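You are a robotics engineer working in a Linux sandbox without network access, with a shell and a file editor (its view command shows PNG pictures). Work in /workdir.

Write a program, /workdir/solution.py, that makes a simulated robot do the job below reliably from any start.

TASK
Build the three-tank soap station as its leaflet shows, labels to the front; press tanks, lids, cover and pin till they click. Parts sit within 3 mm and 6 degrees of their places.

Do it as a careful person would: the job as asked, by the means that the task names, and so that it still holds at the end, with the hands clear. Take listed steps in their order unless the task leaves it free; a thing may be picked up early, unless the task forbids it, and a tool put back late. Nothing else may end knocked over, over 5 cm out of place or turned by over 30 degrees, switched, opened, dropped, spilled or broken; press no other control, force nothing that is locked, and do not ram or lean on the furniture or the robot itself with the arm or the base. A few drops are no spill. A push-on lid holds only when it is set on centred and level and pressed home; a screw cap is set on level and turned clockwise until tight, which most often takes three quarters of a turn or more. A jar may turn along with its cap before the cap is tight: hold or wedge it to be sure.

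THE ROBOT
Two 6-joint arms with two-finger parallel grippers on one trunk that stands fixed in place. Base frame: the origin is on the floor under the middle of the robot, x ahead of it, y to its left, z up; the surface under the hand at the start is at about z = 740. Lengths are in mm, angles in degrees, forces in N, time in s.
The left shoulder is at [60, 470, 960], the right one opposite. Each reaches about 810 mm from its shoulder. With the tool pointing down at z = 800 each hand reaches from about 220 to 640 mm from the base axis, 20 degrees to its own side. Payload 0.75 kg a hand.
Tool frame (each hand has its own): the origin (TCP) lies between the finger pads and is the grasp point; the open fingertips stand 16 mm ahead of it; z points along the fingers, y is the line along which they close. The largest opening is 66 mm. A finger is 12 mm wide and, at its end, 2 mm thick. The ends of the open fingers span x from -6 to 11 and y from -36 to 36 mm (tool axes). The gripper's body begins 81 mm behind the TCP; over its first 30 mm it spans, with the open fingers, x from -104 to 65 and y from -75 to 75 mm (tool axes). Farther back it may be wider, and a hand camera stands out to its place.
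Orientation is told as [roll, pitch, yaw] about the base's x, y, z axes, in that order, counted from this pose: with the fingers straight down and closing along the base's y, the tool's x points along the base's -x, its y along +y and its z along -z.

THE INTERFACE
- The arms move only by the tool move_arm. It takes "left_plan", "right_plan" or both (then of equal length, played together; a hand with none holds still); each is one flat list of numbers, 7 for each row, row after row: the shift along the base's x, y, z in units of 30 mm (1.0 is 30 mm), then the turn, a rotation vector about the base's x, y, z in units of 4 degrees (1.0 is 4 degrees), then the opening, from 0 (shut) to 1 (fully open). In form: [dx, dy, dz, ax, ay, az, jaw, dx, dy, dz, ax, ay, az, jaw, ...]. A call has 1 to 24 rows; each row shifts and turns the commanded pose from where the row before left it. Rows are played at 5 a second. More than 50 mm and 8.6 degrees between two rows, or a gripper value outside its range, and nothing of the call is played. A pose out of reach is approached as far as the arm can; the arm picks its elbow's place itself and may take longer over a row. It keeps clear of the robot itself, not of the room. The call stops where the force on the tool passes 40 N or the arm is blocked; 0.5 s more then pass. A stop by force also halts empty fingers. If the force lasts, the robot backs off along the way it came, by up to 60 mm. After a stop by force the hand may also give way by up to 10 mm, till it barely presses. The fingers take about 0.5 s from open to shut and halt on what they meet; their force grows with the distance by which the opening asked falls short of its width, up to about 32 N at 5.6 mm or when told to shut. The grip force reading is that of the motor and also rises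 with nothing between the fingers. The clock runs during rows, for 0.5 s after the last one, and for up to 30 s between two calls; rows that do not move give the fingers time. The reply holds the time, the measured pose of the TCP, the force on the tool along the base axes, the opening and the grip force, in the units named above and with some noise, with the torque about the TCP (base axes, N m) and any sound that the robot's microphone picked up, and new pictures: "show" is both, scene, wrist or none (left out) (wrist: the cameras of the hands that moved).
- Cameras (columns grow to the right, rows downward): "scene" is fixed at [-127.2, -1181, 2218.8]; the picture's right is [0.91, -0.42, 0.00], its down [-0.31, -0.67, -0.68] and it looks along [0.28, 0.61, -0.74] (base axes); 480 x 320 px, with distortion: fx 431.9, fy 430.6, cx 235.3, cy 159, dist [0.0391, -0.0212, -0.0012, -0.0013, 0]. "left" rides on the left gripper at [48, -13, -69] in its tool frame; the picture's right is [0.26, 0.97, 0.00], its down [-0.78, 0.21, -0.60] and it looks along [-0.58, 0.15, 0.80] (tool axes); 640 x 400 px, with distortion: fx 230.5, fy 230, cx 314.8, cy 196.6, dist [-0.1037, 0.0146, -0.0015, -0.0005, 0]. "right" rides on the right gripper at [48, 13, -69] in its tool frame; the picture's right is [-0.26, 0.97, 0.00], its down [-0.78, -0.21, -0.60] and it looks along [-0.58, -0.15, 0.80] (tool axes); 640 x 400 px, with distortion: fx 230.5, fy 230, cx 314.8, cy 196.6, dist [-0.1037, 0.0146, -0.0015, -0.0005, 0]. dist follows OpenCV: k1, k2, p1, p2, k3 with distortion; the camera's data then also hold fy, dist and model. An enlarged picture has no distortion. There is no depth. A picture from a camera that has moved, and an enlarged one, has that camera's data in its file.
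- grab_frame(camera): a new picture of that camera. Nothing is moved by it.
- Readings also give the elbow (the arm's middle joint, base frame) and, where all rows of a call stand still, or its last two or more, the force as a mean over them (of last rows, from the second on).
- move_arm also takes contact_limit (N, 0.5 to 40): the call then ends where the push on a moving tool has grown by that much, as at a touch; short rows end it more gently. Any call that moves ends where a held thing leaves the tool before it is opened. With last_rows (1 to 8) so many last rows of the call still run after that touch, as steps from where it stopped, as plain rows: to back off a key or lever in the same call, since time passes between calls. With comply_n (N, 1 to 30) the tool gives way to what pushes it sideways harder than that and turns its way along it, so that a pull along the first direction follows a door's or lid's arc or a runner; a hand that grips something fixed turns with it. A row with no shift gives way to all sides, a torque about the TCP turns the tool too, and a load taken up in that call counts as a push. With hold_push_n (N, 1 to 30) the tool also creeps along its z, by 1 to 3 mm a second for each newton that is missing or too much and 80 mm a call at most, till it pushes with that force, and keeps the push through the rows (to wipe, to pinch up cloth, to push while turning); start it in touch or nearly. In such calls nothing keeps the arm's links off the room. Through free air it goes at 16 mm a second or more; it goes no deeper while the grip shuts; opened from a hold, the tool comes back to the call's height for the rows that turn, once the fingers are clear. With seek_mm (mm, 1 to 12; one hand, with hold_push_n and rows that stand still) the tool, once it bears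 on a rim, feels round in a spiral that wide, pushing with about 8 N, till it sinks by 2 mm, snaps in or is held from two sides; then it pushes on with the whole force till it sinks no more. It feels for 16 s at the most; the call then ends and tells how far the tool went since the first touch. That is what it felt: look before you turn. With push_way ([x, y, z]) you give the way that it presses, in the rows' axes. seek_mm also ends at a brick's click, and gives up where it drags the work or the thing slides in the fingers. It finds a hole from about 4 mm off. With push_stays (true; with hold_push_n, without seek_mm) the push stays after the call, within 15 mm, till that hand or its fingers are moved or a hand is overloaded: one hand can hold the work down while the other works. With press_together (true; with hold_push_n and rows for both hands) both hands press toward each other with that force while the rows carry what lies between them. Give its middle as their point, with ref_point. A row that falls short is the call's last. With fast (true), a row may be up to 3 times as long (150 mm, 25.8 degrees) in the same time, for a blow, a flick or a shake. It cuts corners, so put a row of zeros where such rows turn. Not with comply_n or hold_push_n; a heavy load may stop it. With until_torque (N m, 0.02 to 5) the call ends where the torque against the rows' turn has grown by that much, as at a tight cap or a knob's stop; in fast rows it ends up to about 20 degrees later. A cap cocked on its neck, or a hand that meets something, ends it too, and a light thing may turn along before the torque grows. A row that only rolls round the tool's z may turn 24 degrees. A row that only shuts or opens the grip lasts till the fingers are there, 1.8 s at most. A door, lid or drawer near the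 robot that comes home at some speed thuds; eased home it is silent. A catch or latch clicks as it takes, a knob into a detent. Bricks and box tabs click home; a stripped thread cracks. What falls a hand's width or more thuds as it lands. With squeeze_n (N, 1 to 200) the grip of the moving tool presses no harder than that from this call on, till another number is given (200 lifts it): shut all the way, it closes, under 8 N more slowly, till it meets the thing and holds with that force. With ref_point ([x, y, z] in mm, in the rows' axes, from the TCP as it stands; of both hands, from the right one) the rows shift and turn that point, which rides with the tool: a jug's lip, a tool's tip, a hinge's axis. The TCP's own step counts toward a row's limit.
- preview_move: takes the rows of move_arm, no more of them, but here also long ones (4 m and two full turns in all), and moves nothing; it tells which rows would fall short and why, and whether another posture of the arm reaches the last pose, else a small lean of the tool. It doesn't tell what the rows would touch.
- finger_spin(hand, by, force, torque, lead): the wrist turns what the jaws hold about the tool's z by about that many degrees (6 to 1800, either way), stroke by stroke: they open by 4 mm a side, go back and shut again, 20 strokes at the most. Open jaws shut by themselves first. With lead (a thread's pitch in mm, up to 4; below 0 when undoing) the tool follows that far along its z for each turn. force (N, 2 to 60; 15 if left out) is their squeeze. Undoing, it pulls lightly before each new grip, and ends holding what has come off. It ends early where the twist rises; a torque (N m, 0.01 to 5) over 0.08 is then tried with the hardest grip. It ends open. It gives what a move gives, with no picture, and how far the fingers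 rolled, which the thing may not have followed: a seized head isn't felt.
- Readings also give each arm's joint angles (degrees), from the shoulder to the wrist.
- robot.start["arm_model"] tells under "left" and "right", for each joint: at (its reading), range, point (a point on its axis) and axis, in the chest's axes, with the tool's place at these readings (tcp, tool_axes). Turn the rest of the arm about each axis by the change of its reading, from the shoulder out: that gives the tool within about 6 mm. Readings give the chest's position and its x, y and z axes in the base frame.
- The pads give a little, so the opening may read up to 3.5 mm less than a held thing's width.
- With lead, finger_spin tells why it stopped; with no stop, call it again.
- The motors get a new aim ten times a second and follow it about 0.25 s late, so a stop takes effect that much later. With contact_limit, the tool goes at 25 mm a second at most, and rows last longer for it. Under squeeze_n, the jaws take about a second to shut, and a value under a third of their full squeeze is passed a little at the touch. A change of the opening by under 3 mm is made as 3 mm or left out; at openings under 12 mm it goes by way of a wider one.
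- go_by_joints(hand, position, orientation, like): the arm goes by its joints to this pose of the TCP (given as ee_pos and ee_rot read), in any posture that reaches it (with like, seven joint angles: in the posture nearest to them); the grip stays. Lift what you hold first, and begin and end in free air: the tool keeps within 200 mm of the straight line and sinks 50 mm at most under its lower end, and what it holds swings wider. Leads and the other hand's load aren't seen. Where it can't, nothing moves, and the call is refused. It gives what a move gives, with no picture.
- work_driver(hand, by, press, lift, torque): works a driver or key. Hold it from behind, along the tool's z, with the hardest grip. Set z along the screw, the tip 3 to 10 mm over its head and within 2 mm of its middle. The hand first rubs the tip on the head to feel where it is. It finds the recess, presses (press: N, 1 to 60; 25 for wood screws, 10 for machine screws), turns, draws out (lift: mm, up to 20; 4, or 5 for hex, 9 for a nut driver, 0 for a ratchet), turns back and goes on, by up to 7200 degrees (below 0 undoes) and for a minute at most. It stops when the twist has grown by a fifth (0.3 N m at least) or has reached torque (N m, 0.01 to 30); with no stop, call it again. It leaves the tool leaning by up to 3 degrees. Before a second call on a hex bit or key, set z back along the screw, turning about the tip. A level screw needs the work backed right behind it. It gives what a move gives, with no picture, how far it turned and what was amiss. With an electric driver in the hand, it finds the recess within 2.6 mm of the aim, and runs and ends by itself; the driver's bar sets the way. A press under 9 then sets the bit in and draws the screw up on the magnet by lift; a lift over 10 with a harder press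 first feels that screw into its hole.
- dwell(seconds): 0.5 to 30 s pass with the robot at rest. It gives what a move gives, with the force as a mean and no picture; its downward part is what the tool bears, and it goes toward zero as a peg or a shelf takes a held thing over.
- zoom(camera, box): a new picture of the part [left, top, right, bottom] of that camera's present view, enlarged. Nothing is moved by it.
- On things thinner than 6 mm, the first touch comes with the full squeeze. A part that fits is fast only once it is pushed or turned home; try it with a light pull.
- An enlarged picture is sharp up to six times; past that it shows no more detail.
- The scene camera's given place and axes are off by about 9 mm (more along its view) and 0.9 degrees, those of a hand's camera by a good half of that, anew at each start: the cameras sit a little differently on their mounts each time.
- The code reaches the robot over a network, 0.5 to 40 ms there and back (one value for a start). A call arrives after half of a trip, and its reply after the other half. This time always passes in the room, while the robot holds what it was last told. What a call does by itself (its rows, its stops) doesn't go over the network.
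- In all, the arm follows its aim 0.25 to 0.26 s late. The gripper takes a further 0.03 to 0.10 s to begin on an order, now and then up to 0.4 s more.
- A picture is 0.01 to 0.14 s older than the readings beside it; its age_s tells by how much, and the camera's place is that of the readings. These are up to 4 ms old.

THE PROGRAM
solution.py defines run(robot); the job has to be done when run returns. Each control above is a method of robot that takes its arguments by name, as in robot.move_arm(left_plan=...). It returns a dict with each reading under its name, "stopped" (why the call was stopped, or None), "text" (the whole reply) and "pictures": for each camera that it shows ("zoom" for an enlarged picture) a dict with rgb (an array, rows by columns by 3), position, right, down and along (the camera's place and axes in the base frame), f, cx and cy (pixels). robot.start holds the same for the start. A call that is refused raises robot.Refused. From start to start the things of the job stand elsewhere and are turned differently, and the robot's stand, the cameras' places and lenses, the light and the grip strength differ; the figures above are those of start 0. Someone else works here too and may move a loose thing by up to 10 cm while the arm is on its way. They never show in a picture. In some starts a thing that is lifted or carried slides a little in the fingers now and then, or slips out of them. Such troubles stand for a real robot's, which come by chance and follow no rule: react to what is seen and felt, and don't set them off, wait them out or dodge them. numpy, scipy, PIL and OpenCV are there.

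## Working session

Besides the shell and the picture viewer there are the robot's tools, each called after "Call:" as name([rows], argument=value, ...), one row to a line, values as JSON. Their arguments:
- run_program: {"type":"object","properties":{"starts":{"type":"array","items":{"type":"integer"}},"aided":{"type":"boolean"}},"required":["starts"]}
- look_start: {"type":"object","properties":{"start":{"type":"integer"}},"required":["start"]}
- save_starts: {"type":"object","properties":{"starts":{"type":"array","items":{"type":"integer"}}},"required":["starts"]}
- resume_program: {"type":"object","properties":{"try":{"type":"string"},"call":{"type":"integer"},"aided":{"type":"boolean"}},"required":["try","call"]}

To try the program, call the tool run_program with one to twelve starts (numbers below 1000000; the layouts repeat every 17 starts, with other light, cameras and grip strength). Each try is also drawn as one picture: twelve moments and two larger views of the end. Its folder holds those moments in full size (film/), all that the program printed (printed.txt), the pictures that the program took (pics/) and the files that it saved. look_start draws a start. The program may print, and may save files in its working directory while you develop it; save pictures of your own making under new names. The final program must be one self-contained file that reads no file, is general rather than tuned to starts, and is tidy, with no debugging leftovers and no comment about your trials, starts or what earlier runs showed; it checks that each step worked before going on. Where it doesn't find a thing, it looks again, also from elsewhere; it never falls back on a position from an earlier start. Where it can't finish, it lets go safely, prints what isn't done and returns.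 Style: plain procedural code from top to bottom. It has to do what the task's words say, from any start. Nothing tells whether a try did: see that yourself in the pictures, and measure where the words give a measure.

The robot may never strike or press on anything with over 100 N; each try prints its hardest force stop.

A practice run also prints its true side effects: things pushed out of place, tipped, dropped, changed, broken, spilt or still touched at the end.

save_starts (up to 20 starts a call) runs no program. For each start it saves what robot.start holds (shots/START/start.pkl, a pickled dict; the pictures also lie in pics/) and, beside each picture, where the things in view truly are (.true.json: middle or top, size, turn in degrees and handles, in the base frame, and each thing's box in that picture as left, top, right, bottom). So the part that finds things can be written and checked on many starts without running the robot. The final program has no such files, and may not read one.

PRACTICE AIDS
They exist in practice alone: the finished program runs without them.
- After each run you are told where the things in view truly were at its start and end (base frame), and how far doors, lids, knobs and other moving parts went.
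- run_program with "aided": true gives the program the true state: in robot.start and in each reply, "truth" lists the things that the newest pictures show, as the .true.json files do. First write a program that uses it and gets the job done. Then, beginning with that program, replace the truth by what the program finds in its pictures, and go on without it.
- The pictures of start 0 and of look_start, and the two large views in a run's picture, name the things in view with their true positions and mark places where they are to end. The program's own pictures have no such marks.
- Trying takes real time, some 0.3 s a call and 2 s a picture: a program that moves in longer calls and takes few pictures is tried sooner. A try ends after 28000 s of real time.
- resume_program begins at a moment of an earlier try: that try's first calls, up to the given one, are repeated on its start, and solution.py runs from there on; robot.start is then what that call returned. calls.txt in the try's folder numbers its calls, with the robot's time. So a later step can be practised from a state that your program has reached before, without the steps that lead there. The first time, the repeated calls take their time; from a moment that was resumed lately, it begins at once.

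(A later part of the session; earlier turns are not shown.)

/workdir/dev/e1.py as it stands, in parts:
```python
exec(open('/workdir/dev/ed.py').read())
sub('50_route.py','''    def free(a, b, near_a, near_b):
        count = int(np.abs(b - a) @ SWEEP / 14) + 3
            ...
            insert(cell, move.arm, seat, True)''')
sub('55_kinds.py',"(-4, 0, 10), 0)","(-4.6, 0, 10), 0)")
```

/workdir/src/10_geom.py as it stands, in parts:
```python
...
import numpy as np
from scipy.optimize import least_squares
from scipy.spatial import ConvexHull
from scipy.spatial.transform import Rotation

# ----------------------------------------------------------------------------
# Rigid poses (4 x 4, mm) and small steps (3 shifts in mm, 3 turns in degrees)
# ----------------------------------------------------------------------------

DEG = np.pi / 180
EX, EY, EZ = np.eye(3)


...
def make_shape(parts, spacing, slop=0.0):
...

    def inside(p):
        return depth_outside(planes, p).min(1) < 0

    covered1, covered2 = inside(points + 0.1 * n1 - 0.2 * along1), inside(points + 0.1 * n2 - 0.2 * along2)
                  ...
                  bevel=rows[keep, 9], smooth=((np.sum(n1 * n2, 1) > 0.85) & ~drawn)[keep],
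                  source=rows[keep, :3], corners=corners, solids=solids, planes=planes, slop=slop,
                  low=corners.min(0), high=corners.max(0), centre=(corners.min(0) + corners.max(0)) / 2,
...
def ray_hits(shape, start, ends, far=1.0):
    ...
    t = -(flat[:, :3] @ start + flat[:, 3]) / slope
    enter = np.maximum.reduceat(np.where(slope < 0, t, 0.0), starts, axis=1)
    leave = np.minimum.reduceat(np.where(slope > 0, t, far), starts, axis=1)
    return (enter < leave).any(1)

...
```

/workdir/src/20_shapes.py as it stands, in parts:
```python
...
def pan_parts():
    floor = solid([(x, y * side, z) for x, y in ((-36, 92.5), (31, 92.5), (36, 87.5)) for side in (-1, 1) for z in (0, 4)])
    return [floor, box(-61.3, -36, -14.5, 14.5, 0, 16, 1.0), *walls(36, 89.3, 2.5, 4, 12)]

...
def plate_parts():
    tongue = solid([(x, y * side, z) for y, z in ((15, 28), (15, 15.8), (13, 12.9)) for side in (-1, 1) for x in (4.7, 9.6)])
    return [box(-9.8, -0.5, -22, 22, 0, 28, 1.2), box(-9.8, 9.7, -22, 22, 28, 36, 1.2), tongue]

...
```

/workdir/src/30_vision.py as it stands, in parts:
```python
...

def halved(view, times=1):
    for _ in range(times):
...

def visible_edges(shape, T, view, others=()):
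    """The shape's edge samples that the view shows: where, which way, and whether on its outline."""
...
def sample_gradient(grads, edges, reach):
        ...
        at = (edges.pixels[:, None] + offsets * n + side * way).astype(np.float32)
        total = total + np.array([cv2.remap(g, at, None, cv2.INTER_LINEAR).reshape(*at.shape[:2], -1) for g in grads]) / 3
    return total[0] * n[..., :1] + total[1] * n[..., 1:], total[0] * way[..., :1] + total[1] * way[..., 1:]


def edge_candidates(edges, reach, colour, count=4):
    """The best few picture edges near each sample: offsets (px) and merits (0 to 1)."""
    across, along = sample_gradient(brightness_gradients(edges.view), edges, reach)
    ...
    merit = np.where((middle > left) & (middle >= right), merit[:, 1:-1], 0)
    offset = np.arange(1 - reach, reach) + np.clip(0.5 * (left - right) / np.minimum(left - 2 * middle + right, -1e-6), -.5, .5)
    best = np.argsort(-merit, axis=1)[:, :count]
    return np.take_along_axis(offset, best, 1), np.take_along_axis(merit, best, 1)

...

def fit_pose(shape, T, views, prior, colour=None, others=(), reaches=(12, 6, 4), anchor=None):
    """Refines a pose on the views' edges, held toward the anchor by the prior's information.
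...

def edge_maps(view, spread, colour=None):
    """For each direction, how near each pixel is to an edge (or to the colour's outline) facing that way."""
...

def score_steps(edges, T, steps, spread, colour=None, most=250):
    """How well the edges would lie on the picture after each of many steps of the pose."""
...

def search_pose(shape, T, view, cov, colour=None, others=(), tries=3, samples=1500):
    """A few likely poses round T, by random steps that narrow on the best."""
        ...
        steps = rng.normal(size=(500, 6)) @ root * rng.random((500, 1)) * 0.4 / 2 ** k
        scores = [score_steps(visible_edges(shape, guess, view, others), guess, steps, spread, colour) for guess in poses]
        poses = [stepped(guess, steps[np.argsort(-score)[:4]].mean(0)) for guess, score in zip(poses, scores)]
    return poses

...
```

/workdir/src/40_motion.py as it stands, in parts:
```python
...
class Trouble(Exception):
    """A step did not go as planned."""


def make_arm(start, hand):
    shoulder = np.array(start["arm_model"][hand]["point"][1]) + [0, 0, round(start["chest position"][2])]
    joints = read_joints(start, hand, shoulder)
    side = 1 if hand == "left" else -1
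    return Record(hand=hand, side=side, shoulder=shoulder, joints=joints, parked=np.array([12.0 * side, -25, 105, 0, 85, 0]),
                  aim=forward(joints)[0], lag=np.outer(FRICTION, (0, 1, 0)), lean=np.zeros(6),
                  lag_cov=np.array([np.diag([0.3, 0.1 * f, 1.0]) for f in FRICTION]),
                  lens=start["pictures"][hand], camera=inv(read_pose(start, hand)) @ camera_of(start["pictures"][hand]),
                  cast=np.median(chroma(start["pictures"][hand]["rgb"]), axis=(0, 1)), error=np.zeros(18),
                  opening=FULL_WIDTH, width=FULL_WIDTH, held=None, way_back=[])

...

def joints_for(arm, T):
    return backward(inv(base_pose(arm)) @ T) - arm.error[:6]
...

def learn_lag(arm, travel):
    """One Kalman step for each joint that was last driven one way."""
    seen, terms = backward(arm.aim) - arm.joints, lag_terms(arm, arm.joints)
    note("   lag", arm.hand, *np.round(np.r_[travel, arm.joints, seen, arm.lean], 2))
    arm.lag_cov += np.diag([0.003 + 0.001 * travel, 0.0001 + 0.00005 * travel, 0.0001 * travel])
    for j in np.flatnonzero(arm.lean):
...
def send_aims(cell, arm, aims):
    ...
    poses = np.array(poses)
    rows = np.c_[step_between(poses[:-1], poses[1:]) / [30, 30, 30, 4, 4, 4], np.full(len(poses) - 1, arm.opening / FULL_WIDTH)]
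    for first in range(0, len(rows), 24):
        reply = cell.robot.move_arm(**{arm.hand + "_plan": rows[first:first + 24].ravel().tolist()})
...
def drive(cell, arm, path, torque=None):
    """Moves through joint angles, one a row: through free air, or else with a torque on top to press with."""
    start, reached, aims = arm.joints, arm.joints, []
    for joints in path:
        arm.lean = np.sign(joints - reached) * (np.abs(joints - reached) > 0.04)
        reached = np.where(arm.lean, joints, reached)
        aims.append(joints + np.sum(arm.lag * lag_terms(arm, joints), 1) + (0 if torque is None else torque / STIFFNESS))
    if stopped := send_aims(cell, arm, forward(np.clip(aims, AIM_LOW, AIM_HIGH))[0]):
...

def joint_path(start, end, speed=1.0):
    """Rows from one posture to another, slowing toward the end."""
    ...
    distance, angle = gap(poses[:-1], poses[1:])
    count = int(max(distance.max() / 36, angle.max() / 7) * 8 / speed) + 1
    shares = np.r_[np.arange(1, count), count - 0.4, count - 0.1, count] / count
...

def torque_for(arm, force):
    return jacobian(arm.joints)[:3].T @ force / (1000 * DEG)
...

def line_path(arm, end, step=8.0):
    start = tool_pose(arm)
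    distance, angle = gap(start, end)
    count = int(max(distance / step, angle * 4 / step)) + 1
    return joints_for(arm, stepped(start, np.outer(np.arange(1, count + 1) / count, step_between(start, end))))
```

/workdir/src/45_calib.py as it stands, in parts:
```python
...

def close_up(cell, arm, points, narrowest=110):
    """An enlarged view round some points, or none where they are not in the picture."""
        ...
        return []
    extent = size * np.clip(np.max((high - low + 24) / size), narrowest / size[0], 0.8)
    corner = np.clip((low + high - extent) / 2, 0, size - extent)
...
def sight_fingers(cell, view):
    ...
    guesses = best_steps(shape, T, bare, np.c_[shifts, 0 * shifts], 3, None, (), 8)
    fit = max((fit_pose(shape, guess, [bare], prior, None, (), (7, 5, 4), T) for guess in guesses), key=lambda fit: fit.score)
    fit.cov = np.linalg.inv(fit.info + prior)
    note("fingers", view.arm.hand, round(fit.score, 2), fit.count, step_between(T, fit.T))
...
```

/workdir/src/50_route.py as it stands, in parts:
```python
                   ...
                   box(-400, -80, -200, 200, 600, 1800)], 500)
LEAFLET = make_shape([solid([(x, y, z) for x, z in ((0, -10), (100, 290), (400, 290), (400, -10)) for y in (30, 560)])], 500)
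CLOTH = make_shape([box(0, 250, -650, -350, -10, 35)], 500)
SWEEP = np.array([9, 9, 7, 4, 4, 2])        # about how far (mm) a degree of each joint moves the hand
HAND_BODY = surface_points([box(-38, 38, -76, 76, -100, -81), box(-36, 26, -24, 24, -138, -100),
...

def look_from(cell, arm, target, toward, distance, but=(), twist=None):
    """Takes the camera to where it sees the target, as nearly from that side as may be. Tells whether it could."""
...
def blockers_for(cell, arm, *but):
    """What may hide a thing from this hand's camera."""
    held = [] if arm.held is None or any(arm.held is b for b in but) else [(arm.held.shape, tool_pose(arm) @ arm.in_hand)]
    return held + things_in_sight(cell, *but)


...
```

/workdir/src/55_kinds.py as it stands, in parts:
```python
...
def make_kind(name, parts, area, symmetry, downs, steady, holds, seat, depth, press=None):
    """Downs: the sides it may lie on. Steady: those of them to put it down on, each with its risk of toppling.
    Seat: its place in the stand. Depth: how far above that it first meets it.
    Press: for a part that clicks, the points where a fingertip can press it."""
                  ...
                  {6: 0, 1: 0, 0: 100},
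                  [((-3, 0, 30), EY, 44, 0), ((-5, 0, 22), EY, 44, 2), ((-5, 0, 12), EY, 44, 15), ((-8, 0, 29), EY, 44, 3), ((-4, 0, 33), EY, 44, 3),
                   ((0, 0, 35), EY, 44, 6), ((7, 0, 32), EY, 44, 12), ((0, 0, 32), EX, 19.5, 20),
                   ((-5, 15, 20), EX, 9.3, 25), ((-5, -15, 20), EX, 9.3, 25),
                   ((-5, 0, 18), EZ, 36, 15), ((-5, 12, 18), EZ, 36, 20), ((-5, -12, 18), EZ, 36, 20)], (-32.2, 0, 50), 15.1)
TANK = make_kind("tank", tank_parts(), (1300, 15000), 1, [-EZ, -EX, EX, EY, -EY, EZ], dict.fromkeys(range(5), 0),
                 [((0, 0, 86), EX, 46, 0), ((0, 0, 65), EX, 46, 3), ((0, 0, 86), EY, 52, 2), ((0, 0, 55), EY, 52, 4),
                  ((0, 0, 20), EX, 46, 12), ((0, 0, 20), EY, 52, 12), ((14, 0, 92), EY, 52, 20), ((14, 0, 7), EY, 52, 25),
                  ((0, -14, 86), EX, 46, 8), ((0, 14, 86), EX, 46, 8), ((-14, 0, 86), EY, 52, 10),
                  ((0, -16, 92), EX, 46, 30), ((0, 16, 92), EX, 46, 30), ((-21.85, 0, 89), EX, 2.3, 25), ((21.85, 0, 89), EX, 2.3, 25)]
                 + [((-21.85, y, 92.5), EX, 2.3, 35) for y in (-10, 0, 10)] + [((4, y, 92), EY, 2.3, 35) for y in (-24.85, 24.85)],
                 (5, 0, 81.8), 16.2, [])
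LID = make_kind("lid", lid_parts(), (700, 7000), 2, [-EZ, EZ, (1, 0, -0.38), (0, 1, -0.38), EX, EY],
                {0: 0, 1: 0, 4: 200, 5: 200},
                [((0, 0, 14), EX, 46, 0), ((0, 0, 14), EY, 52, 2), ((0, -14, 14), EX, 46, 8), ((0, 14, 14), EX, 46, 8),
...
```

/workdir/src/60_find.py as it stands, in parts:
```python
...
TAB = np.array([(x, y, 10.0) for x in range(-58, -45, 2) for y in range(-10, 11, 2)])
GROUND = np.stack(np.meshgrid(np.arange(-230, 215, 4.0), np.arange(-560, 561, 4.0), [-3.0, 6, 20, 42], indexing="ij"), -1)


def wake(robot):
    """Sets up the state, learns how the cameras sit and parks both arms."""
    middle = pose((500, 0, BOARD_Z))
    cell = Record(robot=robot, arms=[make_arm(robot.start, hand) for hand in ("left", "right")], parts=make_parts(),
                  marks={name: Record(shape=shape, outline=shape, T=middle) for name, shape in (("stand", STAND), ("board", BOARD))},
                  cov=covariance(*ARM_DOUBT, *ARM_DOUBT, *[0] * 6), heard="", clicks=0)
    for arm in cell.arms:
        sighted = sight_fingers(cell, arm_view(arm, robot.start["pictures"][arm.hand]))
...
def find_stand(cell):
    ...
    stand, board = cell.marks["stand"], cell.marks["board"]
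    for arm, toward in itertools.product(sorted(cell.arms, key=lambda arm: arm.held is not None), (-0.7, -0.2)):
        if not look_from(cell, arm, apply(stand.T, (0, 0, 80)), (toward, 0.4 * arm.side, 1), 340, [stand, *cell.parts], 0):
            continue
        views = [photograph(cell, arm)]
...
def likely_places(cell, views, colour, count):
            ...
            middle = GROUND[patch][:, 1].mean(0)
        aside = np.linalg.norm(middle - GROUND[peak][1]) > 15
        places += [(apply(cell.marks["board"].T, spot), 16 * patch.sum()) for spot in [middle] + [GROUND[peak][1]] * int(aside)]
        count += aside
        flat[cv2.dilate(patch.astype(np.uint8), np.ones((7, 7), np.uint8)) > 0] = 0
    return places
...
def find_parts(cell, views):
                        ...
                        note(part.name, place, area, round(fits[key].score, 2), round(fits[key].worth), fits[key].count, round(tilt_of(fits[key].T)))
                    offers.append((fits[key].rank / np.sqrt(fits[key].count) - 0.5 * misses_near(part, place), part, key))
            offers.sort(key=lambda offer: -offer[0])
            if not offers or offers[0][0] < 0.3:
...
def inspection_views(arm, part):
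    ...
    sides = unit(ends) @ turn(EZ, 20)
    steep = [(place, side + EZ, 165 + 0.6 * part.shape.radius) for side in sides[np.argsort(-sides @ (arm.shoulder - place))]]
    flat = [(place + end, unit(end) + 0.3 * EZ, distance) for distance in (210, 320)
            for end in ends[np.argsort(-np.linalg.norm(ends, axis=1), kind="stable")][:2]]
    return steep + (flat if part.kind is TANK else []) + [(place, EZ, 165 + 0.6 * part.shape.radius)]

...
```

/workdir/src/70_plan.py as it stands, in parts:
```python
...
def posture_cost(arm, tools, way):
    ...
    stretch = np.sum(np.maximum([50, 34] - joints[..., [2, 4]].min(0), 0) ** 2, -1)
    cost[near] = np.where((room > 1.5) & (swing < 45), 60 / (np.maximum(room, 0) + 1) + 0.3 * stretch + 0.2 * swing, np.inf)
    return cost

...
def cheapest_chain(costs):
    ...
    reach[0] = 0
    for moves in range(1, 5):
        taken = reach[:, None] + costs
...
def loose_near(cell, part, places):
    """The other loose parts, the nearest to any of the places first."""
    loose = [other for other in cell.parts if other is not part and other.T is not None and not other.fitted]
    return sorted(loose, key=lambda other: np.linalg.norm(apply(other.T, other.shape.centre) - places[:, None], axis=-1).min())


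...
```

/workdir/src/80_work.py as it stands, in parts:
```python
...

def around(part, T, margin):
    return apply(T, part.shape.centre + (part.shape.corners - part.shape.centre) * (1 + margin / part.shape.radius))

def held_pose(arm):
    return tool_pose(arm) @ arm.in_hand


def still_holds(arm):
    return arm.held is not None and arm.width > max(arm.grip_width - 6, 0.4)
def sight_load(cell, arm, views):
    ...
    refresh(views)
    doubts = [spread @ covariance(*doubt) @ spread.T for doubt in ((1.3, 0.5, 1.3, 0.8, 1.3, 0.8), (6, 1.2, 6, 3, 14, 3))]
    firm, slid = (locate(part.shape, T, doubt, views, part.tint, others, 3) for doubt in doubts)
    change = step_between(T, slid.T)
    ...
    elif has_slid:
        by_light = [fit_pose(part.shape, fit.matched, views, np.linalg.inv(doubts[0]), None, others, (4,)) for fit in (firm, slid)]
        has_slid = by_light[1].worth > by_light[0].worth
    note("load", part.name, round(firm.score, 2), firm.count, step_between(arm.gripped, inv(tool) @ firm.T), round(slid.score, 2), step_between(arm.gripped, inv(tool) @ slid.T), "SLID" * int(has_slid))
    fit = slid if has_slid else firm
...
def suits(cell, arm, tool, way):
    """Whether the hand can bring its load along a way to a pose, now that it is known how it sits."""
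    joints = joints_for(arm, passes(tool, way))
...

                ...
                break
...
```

```bash
cd /workdir; cat > dev/tidy1.py <<'E'
exec(open('/workdir/dev/ed.py').read())
sub('10_geom','from scipy.optimize import least_squares\n','')
sub('10_geom','''    def inside(p):
        return depth_outside(planes, p).min(1) < 0
''','''    def inside(p):
        return depth_outside(planes, p).min(1) < 0
''')
sub('10_geom','''                  source=rows[keep, :3], corners=corners,''','''                  corners=corners,''')
sub('10_geom','''    enter = np.maximum.reduceat(np.where(slope < 0, t, 0.0), starts, axis=1)
    leave = np.minimum.reduceat(np.where(slope > 0, t, far), starts, axis=1)
    return (enter < leave).any(1)''','''    enters = np.maximum.reduceat(np.where(slope < 0, t, 0.0), starts, axis=1)
    leaves = np.minimum.reduceat(np.where(slope > 0, t, far), starts, axis=1)
    return (enters < leaves).any(1)''')
sub('20_shapes','''    floor = solid([(x, y * side, z) for x, y in ((-36, 92.5), (31, 92.5), (36, 87.5)) for side in (-1, 1) for z in (0, 4)])
''','''    rim = ((-36, 92.5), (31, 92.5), (36, 87.5))
    floor = solid([(x, y * side, z) for x, y in rim for side in (-1, 1) for z in (0, 4)])
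''')
sub('20_shapes','''    tongue = solid([(x, y * side, z) for y, z in ((15, 28), (15, 15.8), (13, 12.9)) for side in (-1, 1) for x in (4.7, 9.6)])
''','''    section = ((15, 28), (15, 15.8), (13, 12.9))
    tongue = solid([(x, y * side, z) for y, z in section for side in (-1, 1) for x in (4.7, 9.6)])
''')
sub('30_vision','def halved(view, times=1):','def halved(view, times):')
sub('30_vision','def visible_edges(shape, T, view, others=()):','def visible_edges(shape, T, view, others):')
sub('30_vision','''        total = total + np.array([cv2.remap(g, at, None, cv2.INTER_LINEAR).reshape(*at.shape[:2], -1) for g in grads]) / 3
''','''        samples = [cv2.remap(g, at, None, cv2.INTER_LINEAR).reshape(*at.shape[:2], -1) for g in grads]
        total = total + np.array(samples) / 3
''')
sub('30_vision','def edge_candidates(edges, reach, colour, count=4):\n    """The best few','def edge_candidates(edges, reach, colour):\n    """The best four')
sub('30_vision','''    offset = np.arange(1 - reach, reach) + np.clip(0.5 * (left - right) / np.minimum(left - 2 * middle + right, -1e-6), -.5, .5)
    best = np.argsort(-merit, axis=1)[:, :count]
''','''    between = 0.5 * (left - right) / np.minimum(left - 2 * middle + right, -1e-6)
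    offset = np.arange(1 - reach, reach) + np.clip(between, -0.5, 0.5)
    best = np.argsort(-merit, axis=1)[:, :4]
''')
sub('30_vision','def fit_pose(shape, T, views, prior, colour=None, others=(), reaches=(12, 6, 4), anchor=None):','def fit_pose(shape, T, views, prior, colour, others, reaches, anchor=None):')
sub('30_vision','def edge_maps(view, spread, colour=None):','def edge_maps(view, spread, colour):')
sub('30_vision','def score_steps(edges, T, steps, spread, colour=None, most=250):','def score_steps(edges, T, steps, spread, colour, most=250):')
sub('30_vision','def search_pose(shape, T, view, cov, colour=None, others=(), tries=3, samples=1500):','def search_pose(shape, T, view, cov, colour, others, tries, samples):')
sub('30_vision','''        scores = [score_steps(visible_edges(shape, guess, view, others), guess, steps, spread, colour) for guess in poses]
''','''        scores = [score_steps(visible_edges(shape, guess, view, others), guess, steps, spread, colour)
                  for guess in poses]
''')
sub('40_motion','''    side = 1 if hand == "left" else -1
    return Record(hand=hand, side=side, shoulder=shoulder, joints=joints, parked=np.array([12.0 * side, -25, 105, 0, 85, 0]),
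                  aim=forward(joints)[0], lag=np.outer(FRICTION, (0, 1, 0)), lean=np.zeros(6),
                  lag_cov=np.array([np.diag([0.3, 0.1 * f, 1.0]) for f in FRICTION]),
                  lens=start["pictures"][hand], camera=inv(read_pose(start, hand)) @ camera_of(start["pictures"][hand]),
                  cast=np.median(chroma(start["pictures"][hand]["rgb"]), axis=(0, 1)), error=np.zeros(18),
''','''    side, picture = 1 if hand == "left" else -1, start["pictures"][hand]
    return Record(hand=hand, side=side, shoulder=shoulder, joints=joints, aim=forward(joints)[0],
                  parked=np.array([12.0 * side, -25, 105, 0, 85, 0]),
                  lag=np.outer(FRICTION, (0, 1, 0)), lean=np.zeros(6),
                  lag_cov=np.array([np.diag([0.3, 0.1 * f, 1.0]) for f in FRICTION]),
                  lens=picture, camera=inv(read_pose(start, hand)) @ camera_of(picture),
                  cast=np.median(chroma(picture["rgb"]), axis=(0, 1)), error=np.zeros(18),
''')
sub('40_motion','def learn_lag(arm, travel):','def learn_lag(arm, swing):')
sub('40_motion','np.r_[travel, arm.joints','np.r_[swing, arm.joints')
sub('40_motion','[0.003 + 0.001 * travel, 0.0001 + 0.00005 * travel, 0.0001 * travel]','[0.003 + 0.001 * swing, 0.0001 + 0.00005 * swing, 0.0001 * swing]')
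sub('40_motion','''    rows = np.c_[step_between(poses[:-1], poses[1:]) / [30, 30, 30, 4, 4, 4], np.full(len(poses) - 1, arm.opening / FULL_WIDTH)]
''','''    steps = step_between(poses[:-1], poses[1:]) / [30, 30, 30, 4, 4, 4]
    rows = np.c_[steps, np.full(len(steps), arm.opening / FULL_WIDTH)]
''')
sub('40_motion','''    start, reached, aims = arm.joints, arm.joints, []
''','''    start, reached, aims = arm.joints, arm.joints, []
    beyond = 0 if torque is None else torque / STIFFNESS
''')
sub('40_motion','''1) + (0 if torque is None else torque / STIFFNESS))''','''1) + beyond)''')
sub('40_motion','def joint_path(start, end, speed=1.0):','def joint_path(start, end):')
sub('40_motion',' * 8 / speed) + 1',' * 8) + 1')
sub('40_motion','''

def line_path(arm, end, step=8.0):
    start = tool_pose(arm)
    distance, angle = gap(start, end)
    count = int(max(distance / step, angle * 4 / step)) + 1
    return joints_for(arm, stepped(start, np.outer(np.arange(1, count + 1) / count, step_between(start, end))))
''','')
sub('40_motion','''def torque_for(arm, force):''','''def line_path(arm, end, step):
    """Rows that take the tool straight to a pose, so many mm at a time."""
    start = tool_pose(arm)
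    distance, angle = gap(start, end)
    count = int(max(distance / step, angle * 4 / step)) + 1
    return joints_for(arm, stepped(start, np.outer(np.arange(1, count + 1) / count, step_between(start, end))))


def torque_for(arm, force):''')
sub('40_motion','''    """A step did not go as planned."""
''','''    """A step did not go as planned."""


def setbacks(cell):
    """What may end a step early: trouble, a refused call, or a fit that has no solution."""
    return Trouble, cell.robot.Refused, ValueError
''')
sub('45_calib','def close_up(cell, arm, points, narrowest=110):','def close_up(cell, arm, points):')
sub('45_calib','narrowest / size[0]','110 / size[0]')
sub('45_calib','''    fit = max((fit_pose(shape, guess, [bare], prior, None, (), (7, 5, 4), T) for guess in guesses), key=lambda fit: fit.score)
''','''    fits = [fit_pose(shape, guess, [bare], prior, None, (), (7, 5, 4), T) for guess in guesses]
    fit = max(fits, key=lambda fit: fit.score)
''')
sub('50_route','''LEAFLET = make_shape([solid([(x, y, z) for x, z in ((0, -10), (100, 290), (400, 290), (400, -10)) for y in (30, 560)])], 500)
''','''LEAFLET = make_shape([solid([(x, y, z) for x, z in ((0, -10), (100, 290), (400, 290), (400, -10))
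                             for y in (30, 560)])], 500)
''')
sub('50_route','distance, but=(), twist=None','distance, but, twist=None')
sub('50_route','''    held = [] if arm.held is None or any(arm.held is b for b in but) else [(arm.held.shape, tool_pose(arm) @ arm.in_hand)]
    return held + things_in_sight(cell, *but)
''','''    things = things_in_sight(cell, *but)
    if arm.held is None or any(arm.held is thing for thing in but):
        return things
    return [(arm.held.shape, held_pose(arm))] + things
''')
sub('80_work','''def held_pose(arm):
    return tool_pose(arm) @ arm.in_hand


''','')
sub('40_motion','''def joints_for(arm, T):''','''def held_pose(arm):
    return tool_pose(arm) @ arm.in_hand


def joints_for(arm, T):''')
sub('40_motion','held=None, way_back=[])','way_back=[],\n                  held=None, grip_width=0.0, gripped=None, in_hand=None)')
sub('55_kinds','''                  [((-3, 0, 30), EY, 44, 0), ((-5, 0, 22), EY, 44, 2), ((-5, 0, 12), EY, 44, 15), ((-8, 0, 29), EY, 44, 3), ((-4, 0, 33), EY, 44, 3),
                   ((0, 0, 35), EY, 44, 6), ((7, 0, 32), EY, 44, 12), ((0, 0, 32), EX, 19.5, 20),
                   ((-5, 15, 20), EX, 9.3, 25), ((-5, -15, 20), EX, 9.3, 25),
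                   ((-5, 0, 18), EZ, 36, 15), ((-5, 12, 18), EZ, 36, 20), ((-5, -12, 18), EZ, 36, 20)], (-32.2, 0, 50), 15.1)
''','''                  [((-3, 0, 30), EY, 44, 0), ((-5, 0, 22), EY, 44, 2), ((-5, 0, 12), EY, 44, 15),
                   ((-8, 0, 29), EY, 44, 3), ((-4, 0, 33), EY, 44, 3), ((0, 0, 35), EY, 44, 6),
                   ((7, 0, 32), EY, 44, 12), ((0, 0, 32), EX, 19.5, 20),
                   ((-5, 15, 20), EX, 9.3, 25), ((-5, -15, 20), EX, 9.3, 25),
                   ((-5, 0, 18), EZ, 36, 15), ((-5, 12, 18), EZ, 36, 20), ((-5, -12, 18), EZ, 36, 20)],
                  (-32.2, 0, 50), 15.1)
''')
sub('55_kinds','''                 [((0, 0, 86), EX, 46, 0), ((0, 0, 65), EX, 46, 3), ((0, 0, 86), EY, 52, 2), ((0, 0, 55), EY, 52, 4),
                  ((0, 0, 20), EX, 46, 12), ((0, 0, 20), EY, 52, 12), ((14, 0, 92), EY, 52, 20), ((14, 0, 7), EY, 52, 25),
                  ((0, -14, 86), EX, 46, 8), ((0, 14, 86), EX, 46, 8), ((-14, 0, 86), EY, 52, 10),
                  ((0, -16, 92), EX, 46, 30), ((0, 16, 92), EX, 46, 30), ((-21.85, 0, 89), EX, 2.3, 25), ((21.85, 0, 89), EX, 2.3, 25)]
                 + [((-21.85, y, 92.5), EX, 2.3, 35) for y in (-10, 0, 10)] + [((4, y, 92), EY, 2.3, 35) for y in (-24.85, 24.85)],
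''','''                 [((0, 0, 86), EX, 46, 0), ((0, 0, 65), EX, 46, 3), ((0, 0, 86), EY, 52, 2),
                  ((0, 0, 55), EY, 52, 4), ((0, 0, 20), EX, 46, 12), ((0, 0, 20), EY, 52, 12),
                  ((14, 0, 92), EY, 52, 20), ((14, 0, 7), EY, 52, 25), ((0, -14, 86), EX, 46, 8),
                  ((0, 14, 86), EX, 46, 8), ((-14, 0, 86), EY, 52, 10), ((0, -16, 92), EX, 46, 30),
                  ((0, 16, 92), EX, 46, 30), ((-21.85, 0, 89), EX, 2.3, 25), ((21.85, 0, 89), EX, 2.3, 25)]
                 + [((-21.85, y, 92.5), EX, 2.3, 35) for y in (-10, 0, 10)]
                 + [((4, y, 92), EY, 2.3, 35) for y in (-24.85, 24.85)],
''')
sub('55_kinds','''    """Downs: the sides it may lie on. Steady: those of them to put it down on, each with its risk of toppling.
''','''    """Area: the least and most that it covers of the table. Symmetry: in how many turns about z it is alike.
    Downs: the sides it may lie on. Steady: those of them to put it down on, each with its risk of toppling.
''')
sub('60_find','''GROUND = np.stack(np.meshgrid(np.arange(-230, 215, 4.0), np.arange(-560, 561, 4.0), [-3.0, 6, 20, 42], indexing="ij"), -1)
''','''GROUND = np.stack(np.meshgrid(np.arange(-230, 215, 4.0), np.arange(-560, 561, 4.0), [-3.0, 6, 20, 42],
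                              indexing="ij"), -1)
''')
sub('60_find','''    middle = pose((500, 0, BOARD_Z))
    cell = Record(robot=robot, arms=[make_arm(robot.start, hand) for hand in ("left", "right")], parts=make_parts(),
                  marks={name: Record(shape=shape, outline=shape, T=middle) for name, shape in (("stand", STAND), ("board", BOARD))},
                  cov=covariance(*ARM_DOUBT, *ARM_DOUBT, *[0] * 6), heard="", clicks=0)
''','''    middle = pose((500, 0, BOARD_Z))        # of the table: kept clear of till the kit is seen
    marks = {name: Record(shape=shape, outline=shape, T=middle) for name, shape in (("stand", STAND), ("board", BOARD))}
    cell = Record(robot=robot, arms=[make_arm(robot.start, hand) for hand in ("left", "right")], parts=make_parts(),
                  marks=marks, cov=covariance(*ARM_DOUBT, *ARM_DOUBT, *[0] * 6), reply=robot.start, heard="", clicks=0)
''')
sub('60_find','''    for arm, toward in itertools.product(sorted(cell.arms, key=lambda arm: arm.held is not None), (-0.7, -0.2)):
        if not look_from(cell, arm, apply(stand.T, (0, 0, 80)), (toward, 0.4 * arm.side, 1), 340, [stand, *cell.parts], 0):
''','''    for arm, slant in itertools.product(sorted(cell.arms, key=lambda arm: arm.held is not None), (-0.7, -0.2)):
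        toward = (slant, 0.4 * arm.side, 1)
        if not look_from(cell, arm, apply(stand.T, (0, 0, 80)), toward, 340, [stand, *cell.parts], 0):
''')
sub('60_find','''        aside = np.linalg.norm(middle - GROUND[peak][1]) > 15
        places += [(apply(cell.marks["board"].T, spot), 16 * patch.sum()) for spot in [middle] + [GROUND[peak][1]] * int(aside)]
        count += aside
''','''        spots = [middle, GROUND[peak][1]] if np.linalg.norm(middle - GROUND[peak][1]) > 15 else [middle]
        places += [(apply(cell.marks["board"].T, spot), 16 * patch.sum()) for spot in spots]
        count += len(spots) - 1
''')
sub('60_find','''                    offers.append((fits[key].rank / np.sqrt(fits[key].count) - 0.5 * misses_near(part, place), part, key))
''','''                    merit = fits[key].rank / np.sqrt(fits[key].count) - 0.5 * misses_near(part, place)
                    offers.append((merit, part, key))
''')
sub('60_find','''    steep = [(place, side + EZ, 165 + 0.6 * part.shape.radius) for side in sides[np.argsort(-sides @ (arm.shoulder - place))]]
''','''    near = 165 + 0.6 * part.shape.radius
    steep = [(place, side + EZ, near) for side in sides[np.argsort(-sides @ (arm.shoulder - place))]]
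''')
sub('60_find','[(place, EZ, 165 + 0.6 * part.shape.radius)]','[(place, EZ, near)]')
sub('70_plan','''    cost[near] = np.where((room > 1.5) & (swing < 45), 60 / (np.maximum(room, 0) + 1) + 0.3 * stretch + 0.2 * swing, np.inf)
''','''    awkward = 60 / (np.maximum(room, 0) + 1) + 0.3 * stretch + 0.2 * swing
    cost[near] = np.where((room > 1.5) & (swing < 45), awkward, np.inf)
''')
sub('70_plan','    for moves in range(1, 5):','    for _ in range(4):')
sub('70_plan','''    loose = [other for other in cell.parts if other is not part and other.T is not None and not other.fitted]
    return sorted(loose, key=lambda other: np.linalg.norm(apply(other.T, other.shape.centre) - places[:, None], axis=-1).min())
''','''    def distance(other):
        return np.linalg.norm(apply(other.T, other.shape.centre) - places, axis=-1).min()

    loose = [other for other in cell.parts if other is not part and other.T is not None and not other.fitted]
    return sorted(loose, key=distance)
''')
sub('80_work','''    doubts = [spread @ covariance(*doubt) @ spread.T for doubt in ((1.3, 0.5, 1.3, 0.8, 1.3, 0.8), (6, 1.2, 6, 3, 14, 3))]
''','''    doubts = [spread @ covariance(*doubt) @ spread.T for doubt in (FIRM_DOUBT, SLID_DOUBT)]
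''')
sub('80_work','''def around(part, T, margin):''','''FIRM_DOUBT = (1.3, 0.5, 1.3, 0.8, 1.3, 0.8)        # of a part's pose between the pads, in the tool's axes
SLID_DOUBT = (6, 1.2, 6, 3, 14, 3)
HOLE_SEARCH = ((0, 0), (0, 0), (0.9, 0), (-0.9, 0), (0, 1.2), (0, -1.2),
               (1.8, 0.6), (-1.8, -0.6), (2.7, -0.6), (-2.7, 0.6))


def around(part, T, margin):''')
sub('80_work','''    for x, y in ((0, 0), (0, 0), (0.9, 0), (-0.9, 0), (0, 1.2), (0, -1.2), (1.8, 0.6), (-1.8, -0.6), (2.7, -0.6), (-2.7, 0.6)):
''','''    for x, y in HOLE_SEARCH:
''')
sub('80_work','''        by_light = [fit_pose(part.shape, fit.matched, views, np.linalg.inv(doubts[0]), None, others, (4,)) for fit in (firm, slid)]
''','''        by_light = [fit_pose(part.shape, fit.matched, views, np.linalg.inv(doubts[0]), None, others, (4,))
                    for fit in (firm, slid)]
''')
sub('80_work','''    joints = joints_for(arm, passes(tool, way))
    free = min(arm_clearance(arm, joints, obstacles_of(cell), jaw).min() for jaw in (arm.width, jaw_for(arm.grip_width - 3)))
''','''    joints, jaws = joints_for(arm, passes(tool, way)), (arm.width, jaw_for(arm.grip_width - 3))
    free = min(arm_clearance(arm, joints, obstacles_of(cell), jaw).min() for jaw in jaws)
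''')
sub('80_work','''    fit = max((locate(part.shape, seen @ T, about_middle(part.kind, seen @ T, 1.5, 1.5, 2.5, 2, 2, 2), views, part.tint,
                      things_in_sight(cell, part), 2) for T in (left, nearest_seat(part, left))), key=lambda fit: fit.worth)
''','''    fits = [locate(part.shape, T, about_middle(part.kind, T, 1.5, 1.5, 2.5, 2, 2, 2), views, part.tint,
                   things_in_sight(cell, part)) for T in (seen @ left, seen @ nearest_seat(part, left))]
    fit = max(fits, key=lambda fit: fit.worth)
''')
sub('80_work','''    except Trouble as trouble:
        print(trouble)
    drive(cell, arm, [arm.joints], torque_for(arm, -3 * EZ))
    return short >= -4.5
''','''    except Trouble as trouble:
        print(trouble)
    with contextlib.suppress(Trouble):
        drive(cell, arm, [arm.joints], torque_for(arm, -3 * EZ))
    return short >= -4.5
''')
sub('80_work','except (Trouble, cell.robot.Refused) as trouble','except setbacks(cell) as trouble')
s=open('/workdir/src/90_main.py').read()
s=s.replace('except (Trouble, cell.robot.Refused) as trouble','except setbacks(cell) as trouble').replace('except (Trouble, robot.Refused) as trouble','except setbacks(cell) as trouble')
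s=s.replace('''

def restore_clicks''','''

# ----------------------------------------------------------------------------
# The job
# ----------------------------------------------------------------------------

def restore_clicks''',1)
open('/workdir/src/90_main.py','w').write(s)
s=open('/workdir/src/10_geom.py').read()
open('/workdir/src/10_geom.py','w').write('''"""Builds the three-tank soap station in its leaflet's order: drip pan, pumps, push plates, tanks, lids,
top cover, lock pin. Things are found by fitting their edges to the pictures of the hand cameras, and the same
pictures tell how the arms err. Each part is checked in the hand and again in its seat."""

'''+s)
E
cat dev/ed.py; python3 dev/tidy1.py && python3 dev/build.py && python3 dev/lint.py
```

```text
def sub(f,a,b):
    f='/workdir/src/'+f.replace('.py','')+'.py'; s=open(f).read(); assert a in s,(f,a); open(f,'w').write(s.replace(a,b))
def func(f,name,text):
    import re
    f='/workdir/src/'+f.replace('.py','')+'.py'; s=open(f).read(); a=s.index('def '+name+'('); m=re.search(r'\n\n\n',s[a:]); b=a+m.start() if m else len(s.rstrip('\n'))
    open(f,'w').write(s[:a]+text.strip('\n')+s[b:] if text else s[:a-3]+s[b:])
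2510 lines
```

Call:
run_program(starts=[46,47])

```text
start 46: the program ran to its end; ended at 1600 s after 1053 calls; force stops 1, the hardest at 40 N; side effects: none; picture: runs/035_start46/film.png
truly, at the start (base frame, mm): drip pan middle [558.0, 110.0, 758.0], turned 74.0 degrees; pump unit middle [345.0, 205.0, 778.0], turned -90.0 degrees; green push plate middle [405.0, -126.0, 768.0], turned -178.0 degrees; pump unit middle [379.0, 145.0, 776.0], turned 166.0 degrees; orange push plate middle [433.0, 210.0, 772.0], turned -90.0 degrees; pump unit middle [418.0, 67.0, 776.0], turned 131.0 degrees; blue push plate middle [477.0, 321.0, 750.0], turned -17.0 degrees; soap tank middle [608.0, -551.0, 773.0], turned -38.0 degrees; soap lid middle [475.0, -430.0, 758.0], turned -90.0 degrees; lotion tank middle [590.0, -340.0, 799.0], turned -90.0 degrees; lotion lid middle [523.0, -513.0, 758.0], turned 35.0 degrees; gel tank middle [590.0, -430.0, 799.0], turned -90.0 degrees; gel lid middle [509.0, -311.0, 758.0], turned 99.0 degrees; top cover middle [365.0, -430.0, 772.0], turned -90.0 degrees; lock pin middle [298.0, -264.0, 749.0], turned 112.0 degrees; tank stand middle [495.0, -150.0, 850.0], turned -90.0 degrees
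truly, at the end (base frame, mm): drip pan middle [480.0, -149.0, 768.0], turned -90.0 degrees; green push plate middle [463.0, -90.0, 818.0], turned -90.0 degrees; orange push plate middle [463.0, -150.0, 818.0], turned -90.0 degrees; blue push plate middle [464.0, -209.0, 818.0], turned -90.0 degrees; soap tank middle [500.0, -90.0, 881.0], turned -90.0 degrees; lotion tank middle [500.0, -150.0, 881.0], turned -90.0 degrees; lotion lid middle [500.0, -150.0, 933.0], turned -90.0 degrees; gel tank middle [501.0, -210.0, 881.0], turned -90.0 degrees; gel lid middle [501.0, -210.0, 933.0], turned 90.0 degrees; top cover middle [500.0, -150.0, 956.0], turned 90.0 degrees; lock pin middle [500.0, -150.0, 981.0], turned 89.0 degrees
the right arm stopped: stopped in row 2 (right hand): the force on the tool passed its limit at 40 N (the readings are from after the stop); the commanded pose is now the measured one
The soap station is built.

start 47: the program ran to its end; ended at 1707 s after 1124 calls; force stops 0; side effects: none; picture: runs/035_start47/film.png
truly, at the start (base frame, mm): drip pan middle [508.0, 290.0, 758.0], turned -90.0 degrees; pump unit middle [295.0, 355.0, 778.0], turned -90.0 degrees; green push plate middle [460.0, 156.0, 768.0], turned -37.0 degrees; pump unit middle [332.0, 286.0, 776.0], turned 91.0 degrees; orange push plate middle [432.0, 335.0, 768.0], turned 95.0 degrees; pump unit middle [295.0, 205.0, 778.0], turned -90.0 degrees; blue push plate middle [415.0, 220.0, 768.0], turned 109.0 degrees; soap tank middle [552.0, -404.0, 773.0], turned -141.0 degrees; soap lid middle [409.0, -313.0, 758.0], turned 156.0 degrees; lotion tank middle [540.0, -190.0, 799.0], turned -90.0 degrees; lotion lid middle [462.0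, -390.0, 758.0], turned 105.0 degrees; gel tank middle [540.0, -280.0, 799.0], turned -90.0 degrees; gel lid middle [433.0, -164.0, 758.0], turned -10.0 degrees; top cover middle [315.0, -280.0, 772.0], turned -90.0 degrees; lock pin middle [346.0, 180.0, 756.0], turned -46.0 degrees; tank stand middle [445.0, 0.0, 850.0], turned -90.0 degrees
truly, at the end (base frame, mm): drip pan middle [430.0, -2.0, 768.0], turned -90.0 degrees; green push plate middle [414.0, 60.0, 818.0], turned -90.0 degrees; orange push plate middle [414.0, 0.0, 818.0], turned -90.0 degrees; blue push plate middle [414.0, -60.0, 818.0], turned -90.0 degrees; soap tank middle [451.0, 60.0, 881.0], turned -90.0 degrees; soap lid middle [451.0, 60.0, 933.0], turned 90.0 degrees; lotion tank middle [451.0, 0.0, 881.0], turned -90.0 degrees; lotion lid middle [451.0, 0.0, 933.0], turned -90.0 degrees; gel tank middle [451.0, -60.0, 881.0], turned -90.0 degrees; gel lid middle [451.0, -60.0, 933.0], turned 90.0 degrees; top cover middle [451.0, 0.0, 956.0], turned 90.0 degrees; lock pin middle [452.0, 0.0, 982.0], turned 91.0 degrees
the green push plate does not sit in its place
the green push plate is not where it seemed to be
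the green push plate does not lie as it did
The soap station is built.
```

View /workdir/runs/035_start47/film.png

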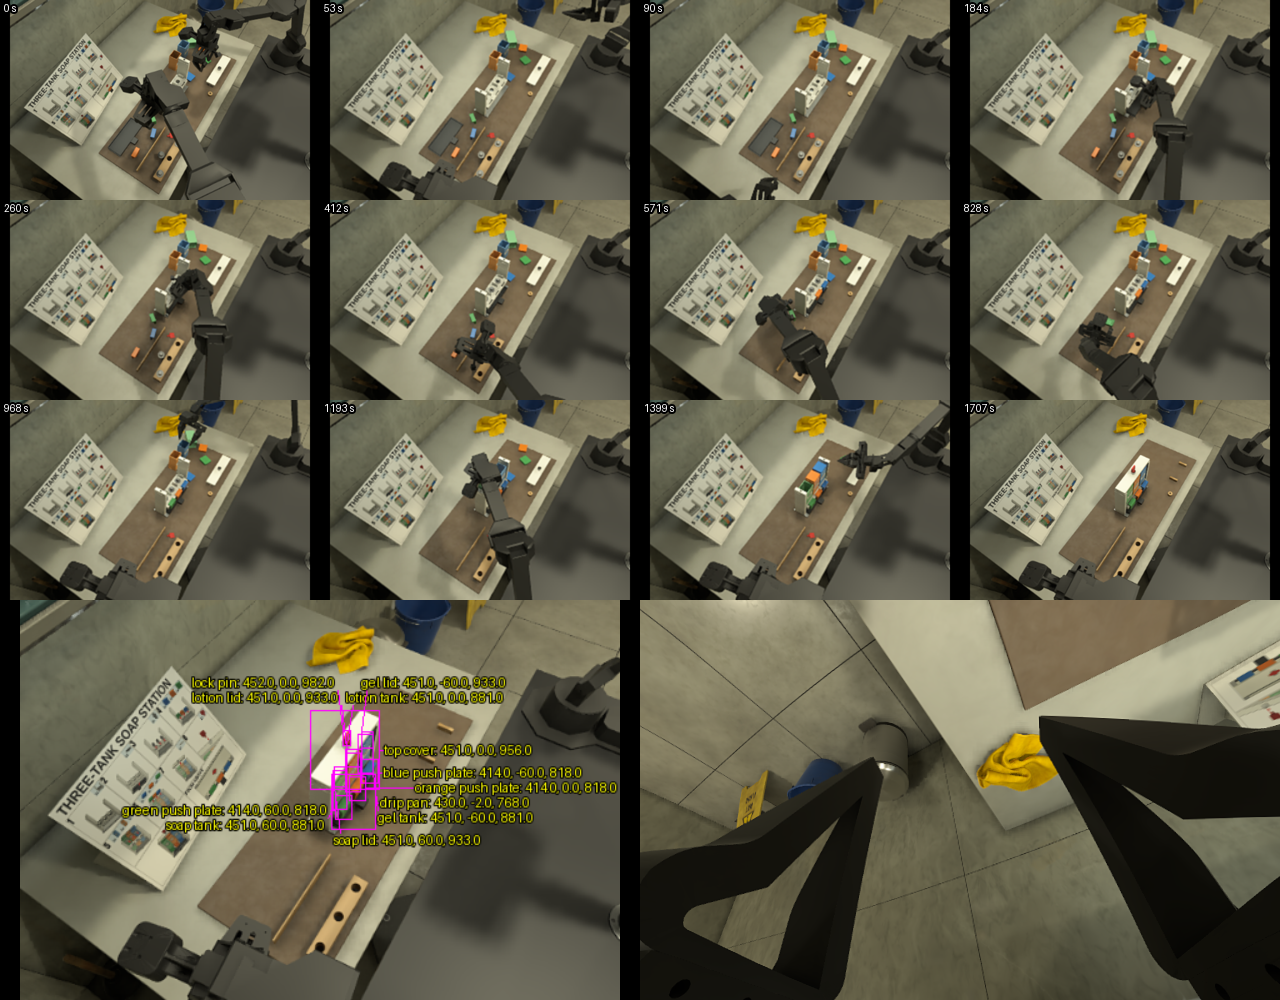

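```bash
cd /workdir; ls runs/035_start47 runs/035_start47/film; ls runs/035_start46/pics | tail -8; tail -3 runs/035_start46/calls.txt | cut -c1-200; cat dev/lib.py | tail -30
```

```text
runs/035_start47:
calls.txt
film
film.png
pics
printed.txt
solution.py

runs/035_start47/film:
00_0s.png
01_53s.png
02_90s.png
03_184s.png
04_260s.png
05_412s.png
06_571s.png
07_828s.png
08_968s.png
09_1193s.png
10_1399s.png
11_1707s.png
992_zoom.json
992_zoom.png
996_right.json
996_right.png
997_zoom.json
997_zoom.png
999_right.json
999_right.png
1051 1594.8 s move_arm
1052 1595.9 s move_arm
1053 1600.3 s move_arm
    st=load(path)
    cell=Record(arms=[Record(**{'held':None,**a}) for a in st['arms']],marks={k:Record(shape=STAND if k=='stand' else BOARD,outline=STAND if k=='stand' else BOARD,T=T) for k,T in st['marks'].items()},cov=st['cov'],parts=make_parts(),heard='',clicks=st.get('clicks',sum(p['clicked'] for p in st['parts'])))
    for p,d in zip(cell.parts,st['parts']): vars(p).update(d)
    return cell
def pic_view(cell,f,hand=None,width=None):
    j=json.load(open(f[:-4]+'.json')); j['rgb']=cv2.imread(f)[:,:,::-1].copy()
    best=None
    for a in cell.arms:
        if hand and a.hand!=hand: continue
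        T=shifted(camera_of(j)@inv(a.camera),-a.shoulder); a.joints=backward(T)
        if width is not None: a.width=width
        return arm_view(a,j)
def ck_views(ck):
    """the pictures taken from the posture in which a checkpoint was made"""
    cell=ck_cell(ck); out=[]
    for a in cell.arms:
        q=a.joints.copy(); C=pose(a.shoulder)@forward(q)[0]@a.camera
        for f in sorted(glob.glob(os.path.dirname(ck)+'/pics/*.json')):
            j=json.load(open(f))
            if 'position' in j and np.linalg.norm(np.array(j['position'])-C[:3,3])<1.0 and np.abs(a.joints-a.parked).max()>10: out.append(pic_view(cell,f[:-5]+'.png',a.hand))
    return cell,out
def pic_of(run,call):
    fs=[f for f in sorted(glob.glob(run+'/pics/*.png'),key=lambda f:int(os.path.basename(f).split('_')[0])) if not os.path.basename(f).startswith('000')]
    pc=[int(l.split()[0]) for l in open(run+'/calls.txt') if l.split()[-1] in('zoom','grab_frame')]
    return dict(zip(pc[-len(fs):],fs))[call]
def show(run,calls,cols=3,w=640,h=400,gamma=.7):
    ims=[]
    for c in calls:
        im=(255*(cv2.imread(pic_of(run,c))/255.)**gamma).astype(np.uint8); cv2.putText(im,str(c),(5,25),0,.8,(0,0,255),2); ims.append(im)
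    mont(ims,'/workdir/dev/m.png',cols,w,h)
```

```bash
cd /workdir; cat > dev/endpics.py <<'E'
import sys,glob,os,cv2,numpy as np
ims=[]
for run in sys.argv[1:]:
    fs=sorted(glob.glob(run+'/pics/*.png'),key=lambda f:int(os.path.basename(f).split('_')[0]))
    wide=[f for f in fs if 'zoom' not in f]
    end=sorted(glob.glob(run+'/film/*.png'))[-1]
    for f in [end,wide[-3],wide[-1]]:
        im=cv2.resize((255*(cv2.imread(f)/255.)**.75).astype(np.uint8),(560,350),interpolation=cv2.INTER_AREA)
        cv2.putText(im,os.path.basename(run)+' '+os.path.basename(f)[:-4],(5,20),0,.55,(0,0,255),2); ims.append(im)
cv2.imwrite('/workdir/dev/m.png',np.vstack([np.hstack(ims[i:i+3]) for i in range(0,len(ims),3)]))
E
python3 dev/endpics.py runs/035_start46 runs/035_start47; python3 dev/build.py; cmp solution.py runs/035_start47/solution.py && echo same
```

```text
2510 lines
same
```

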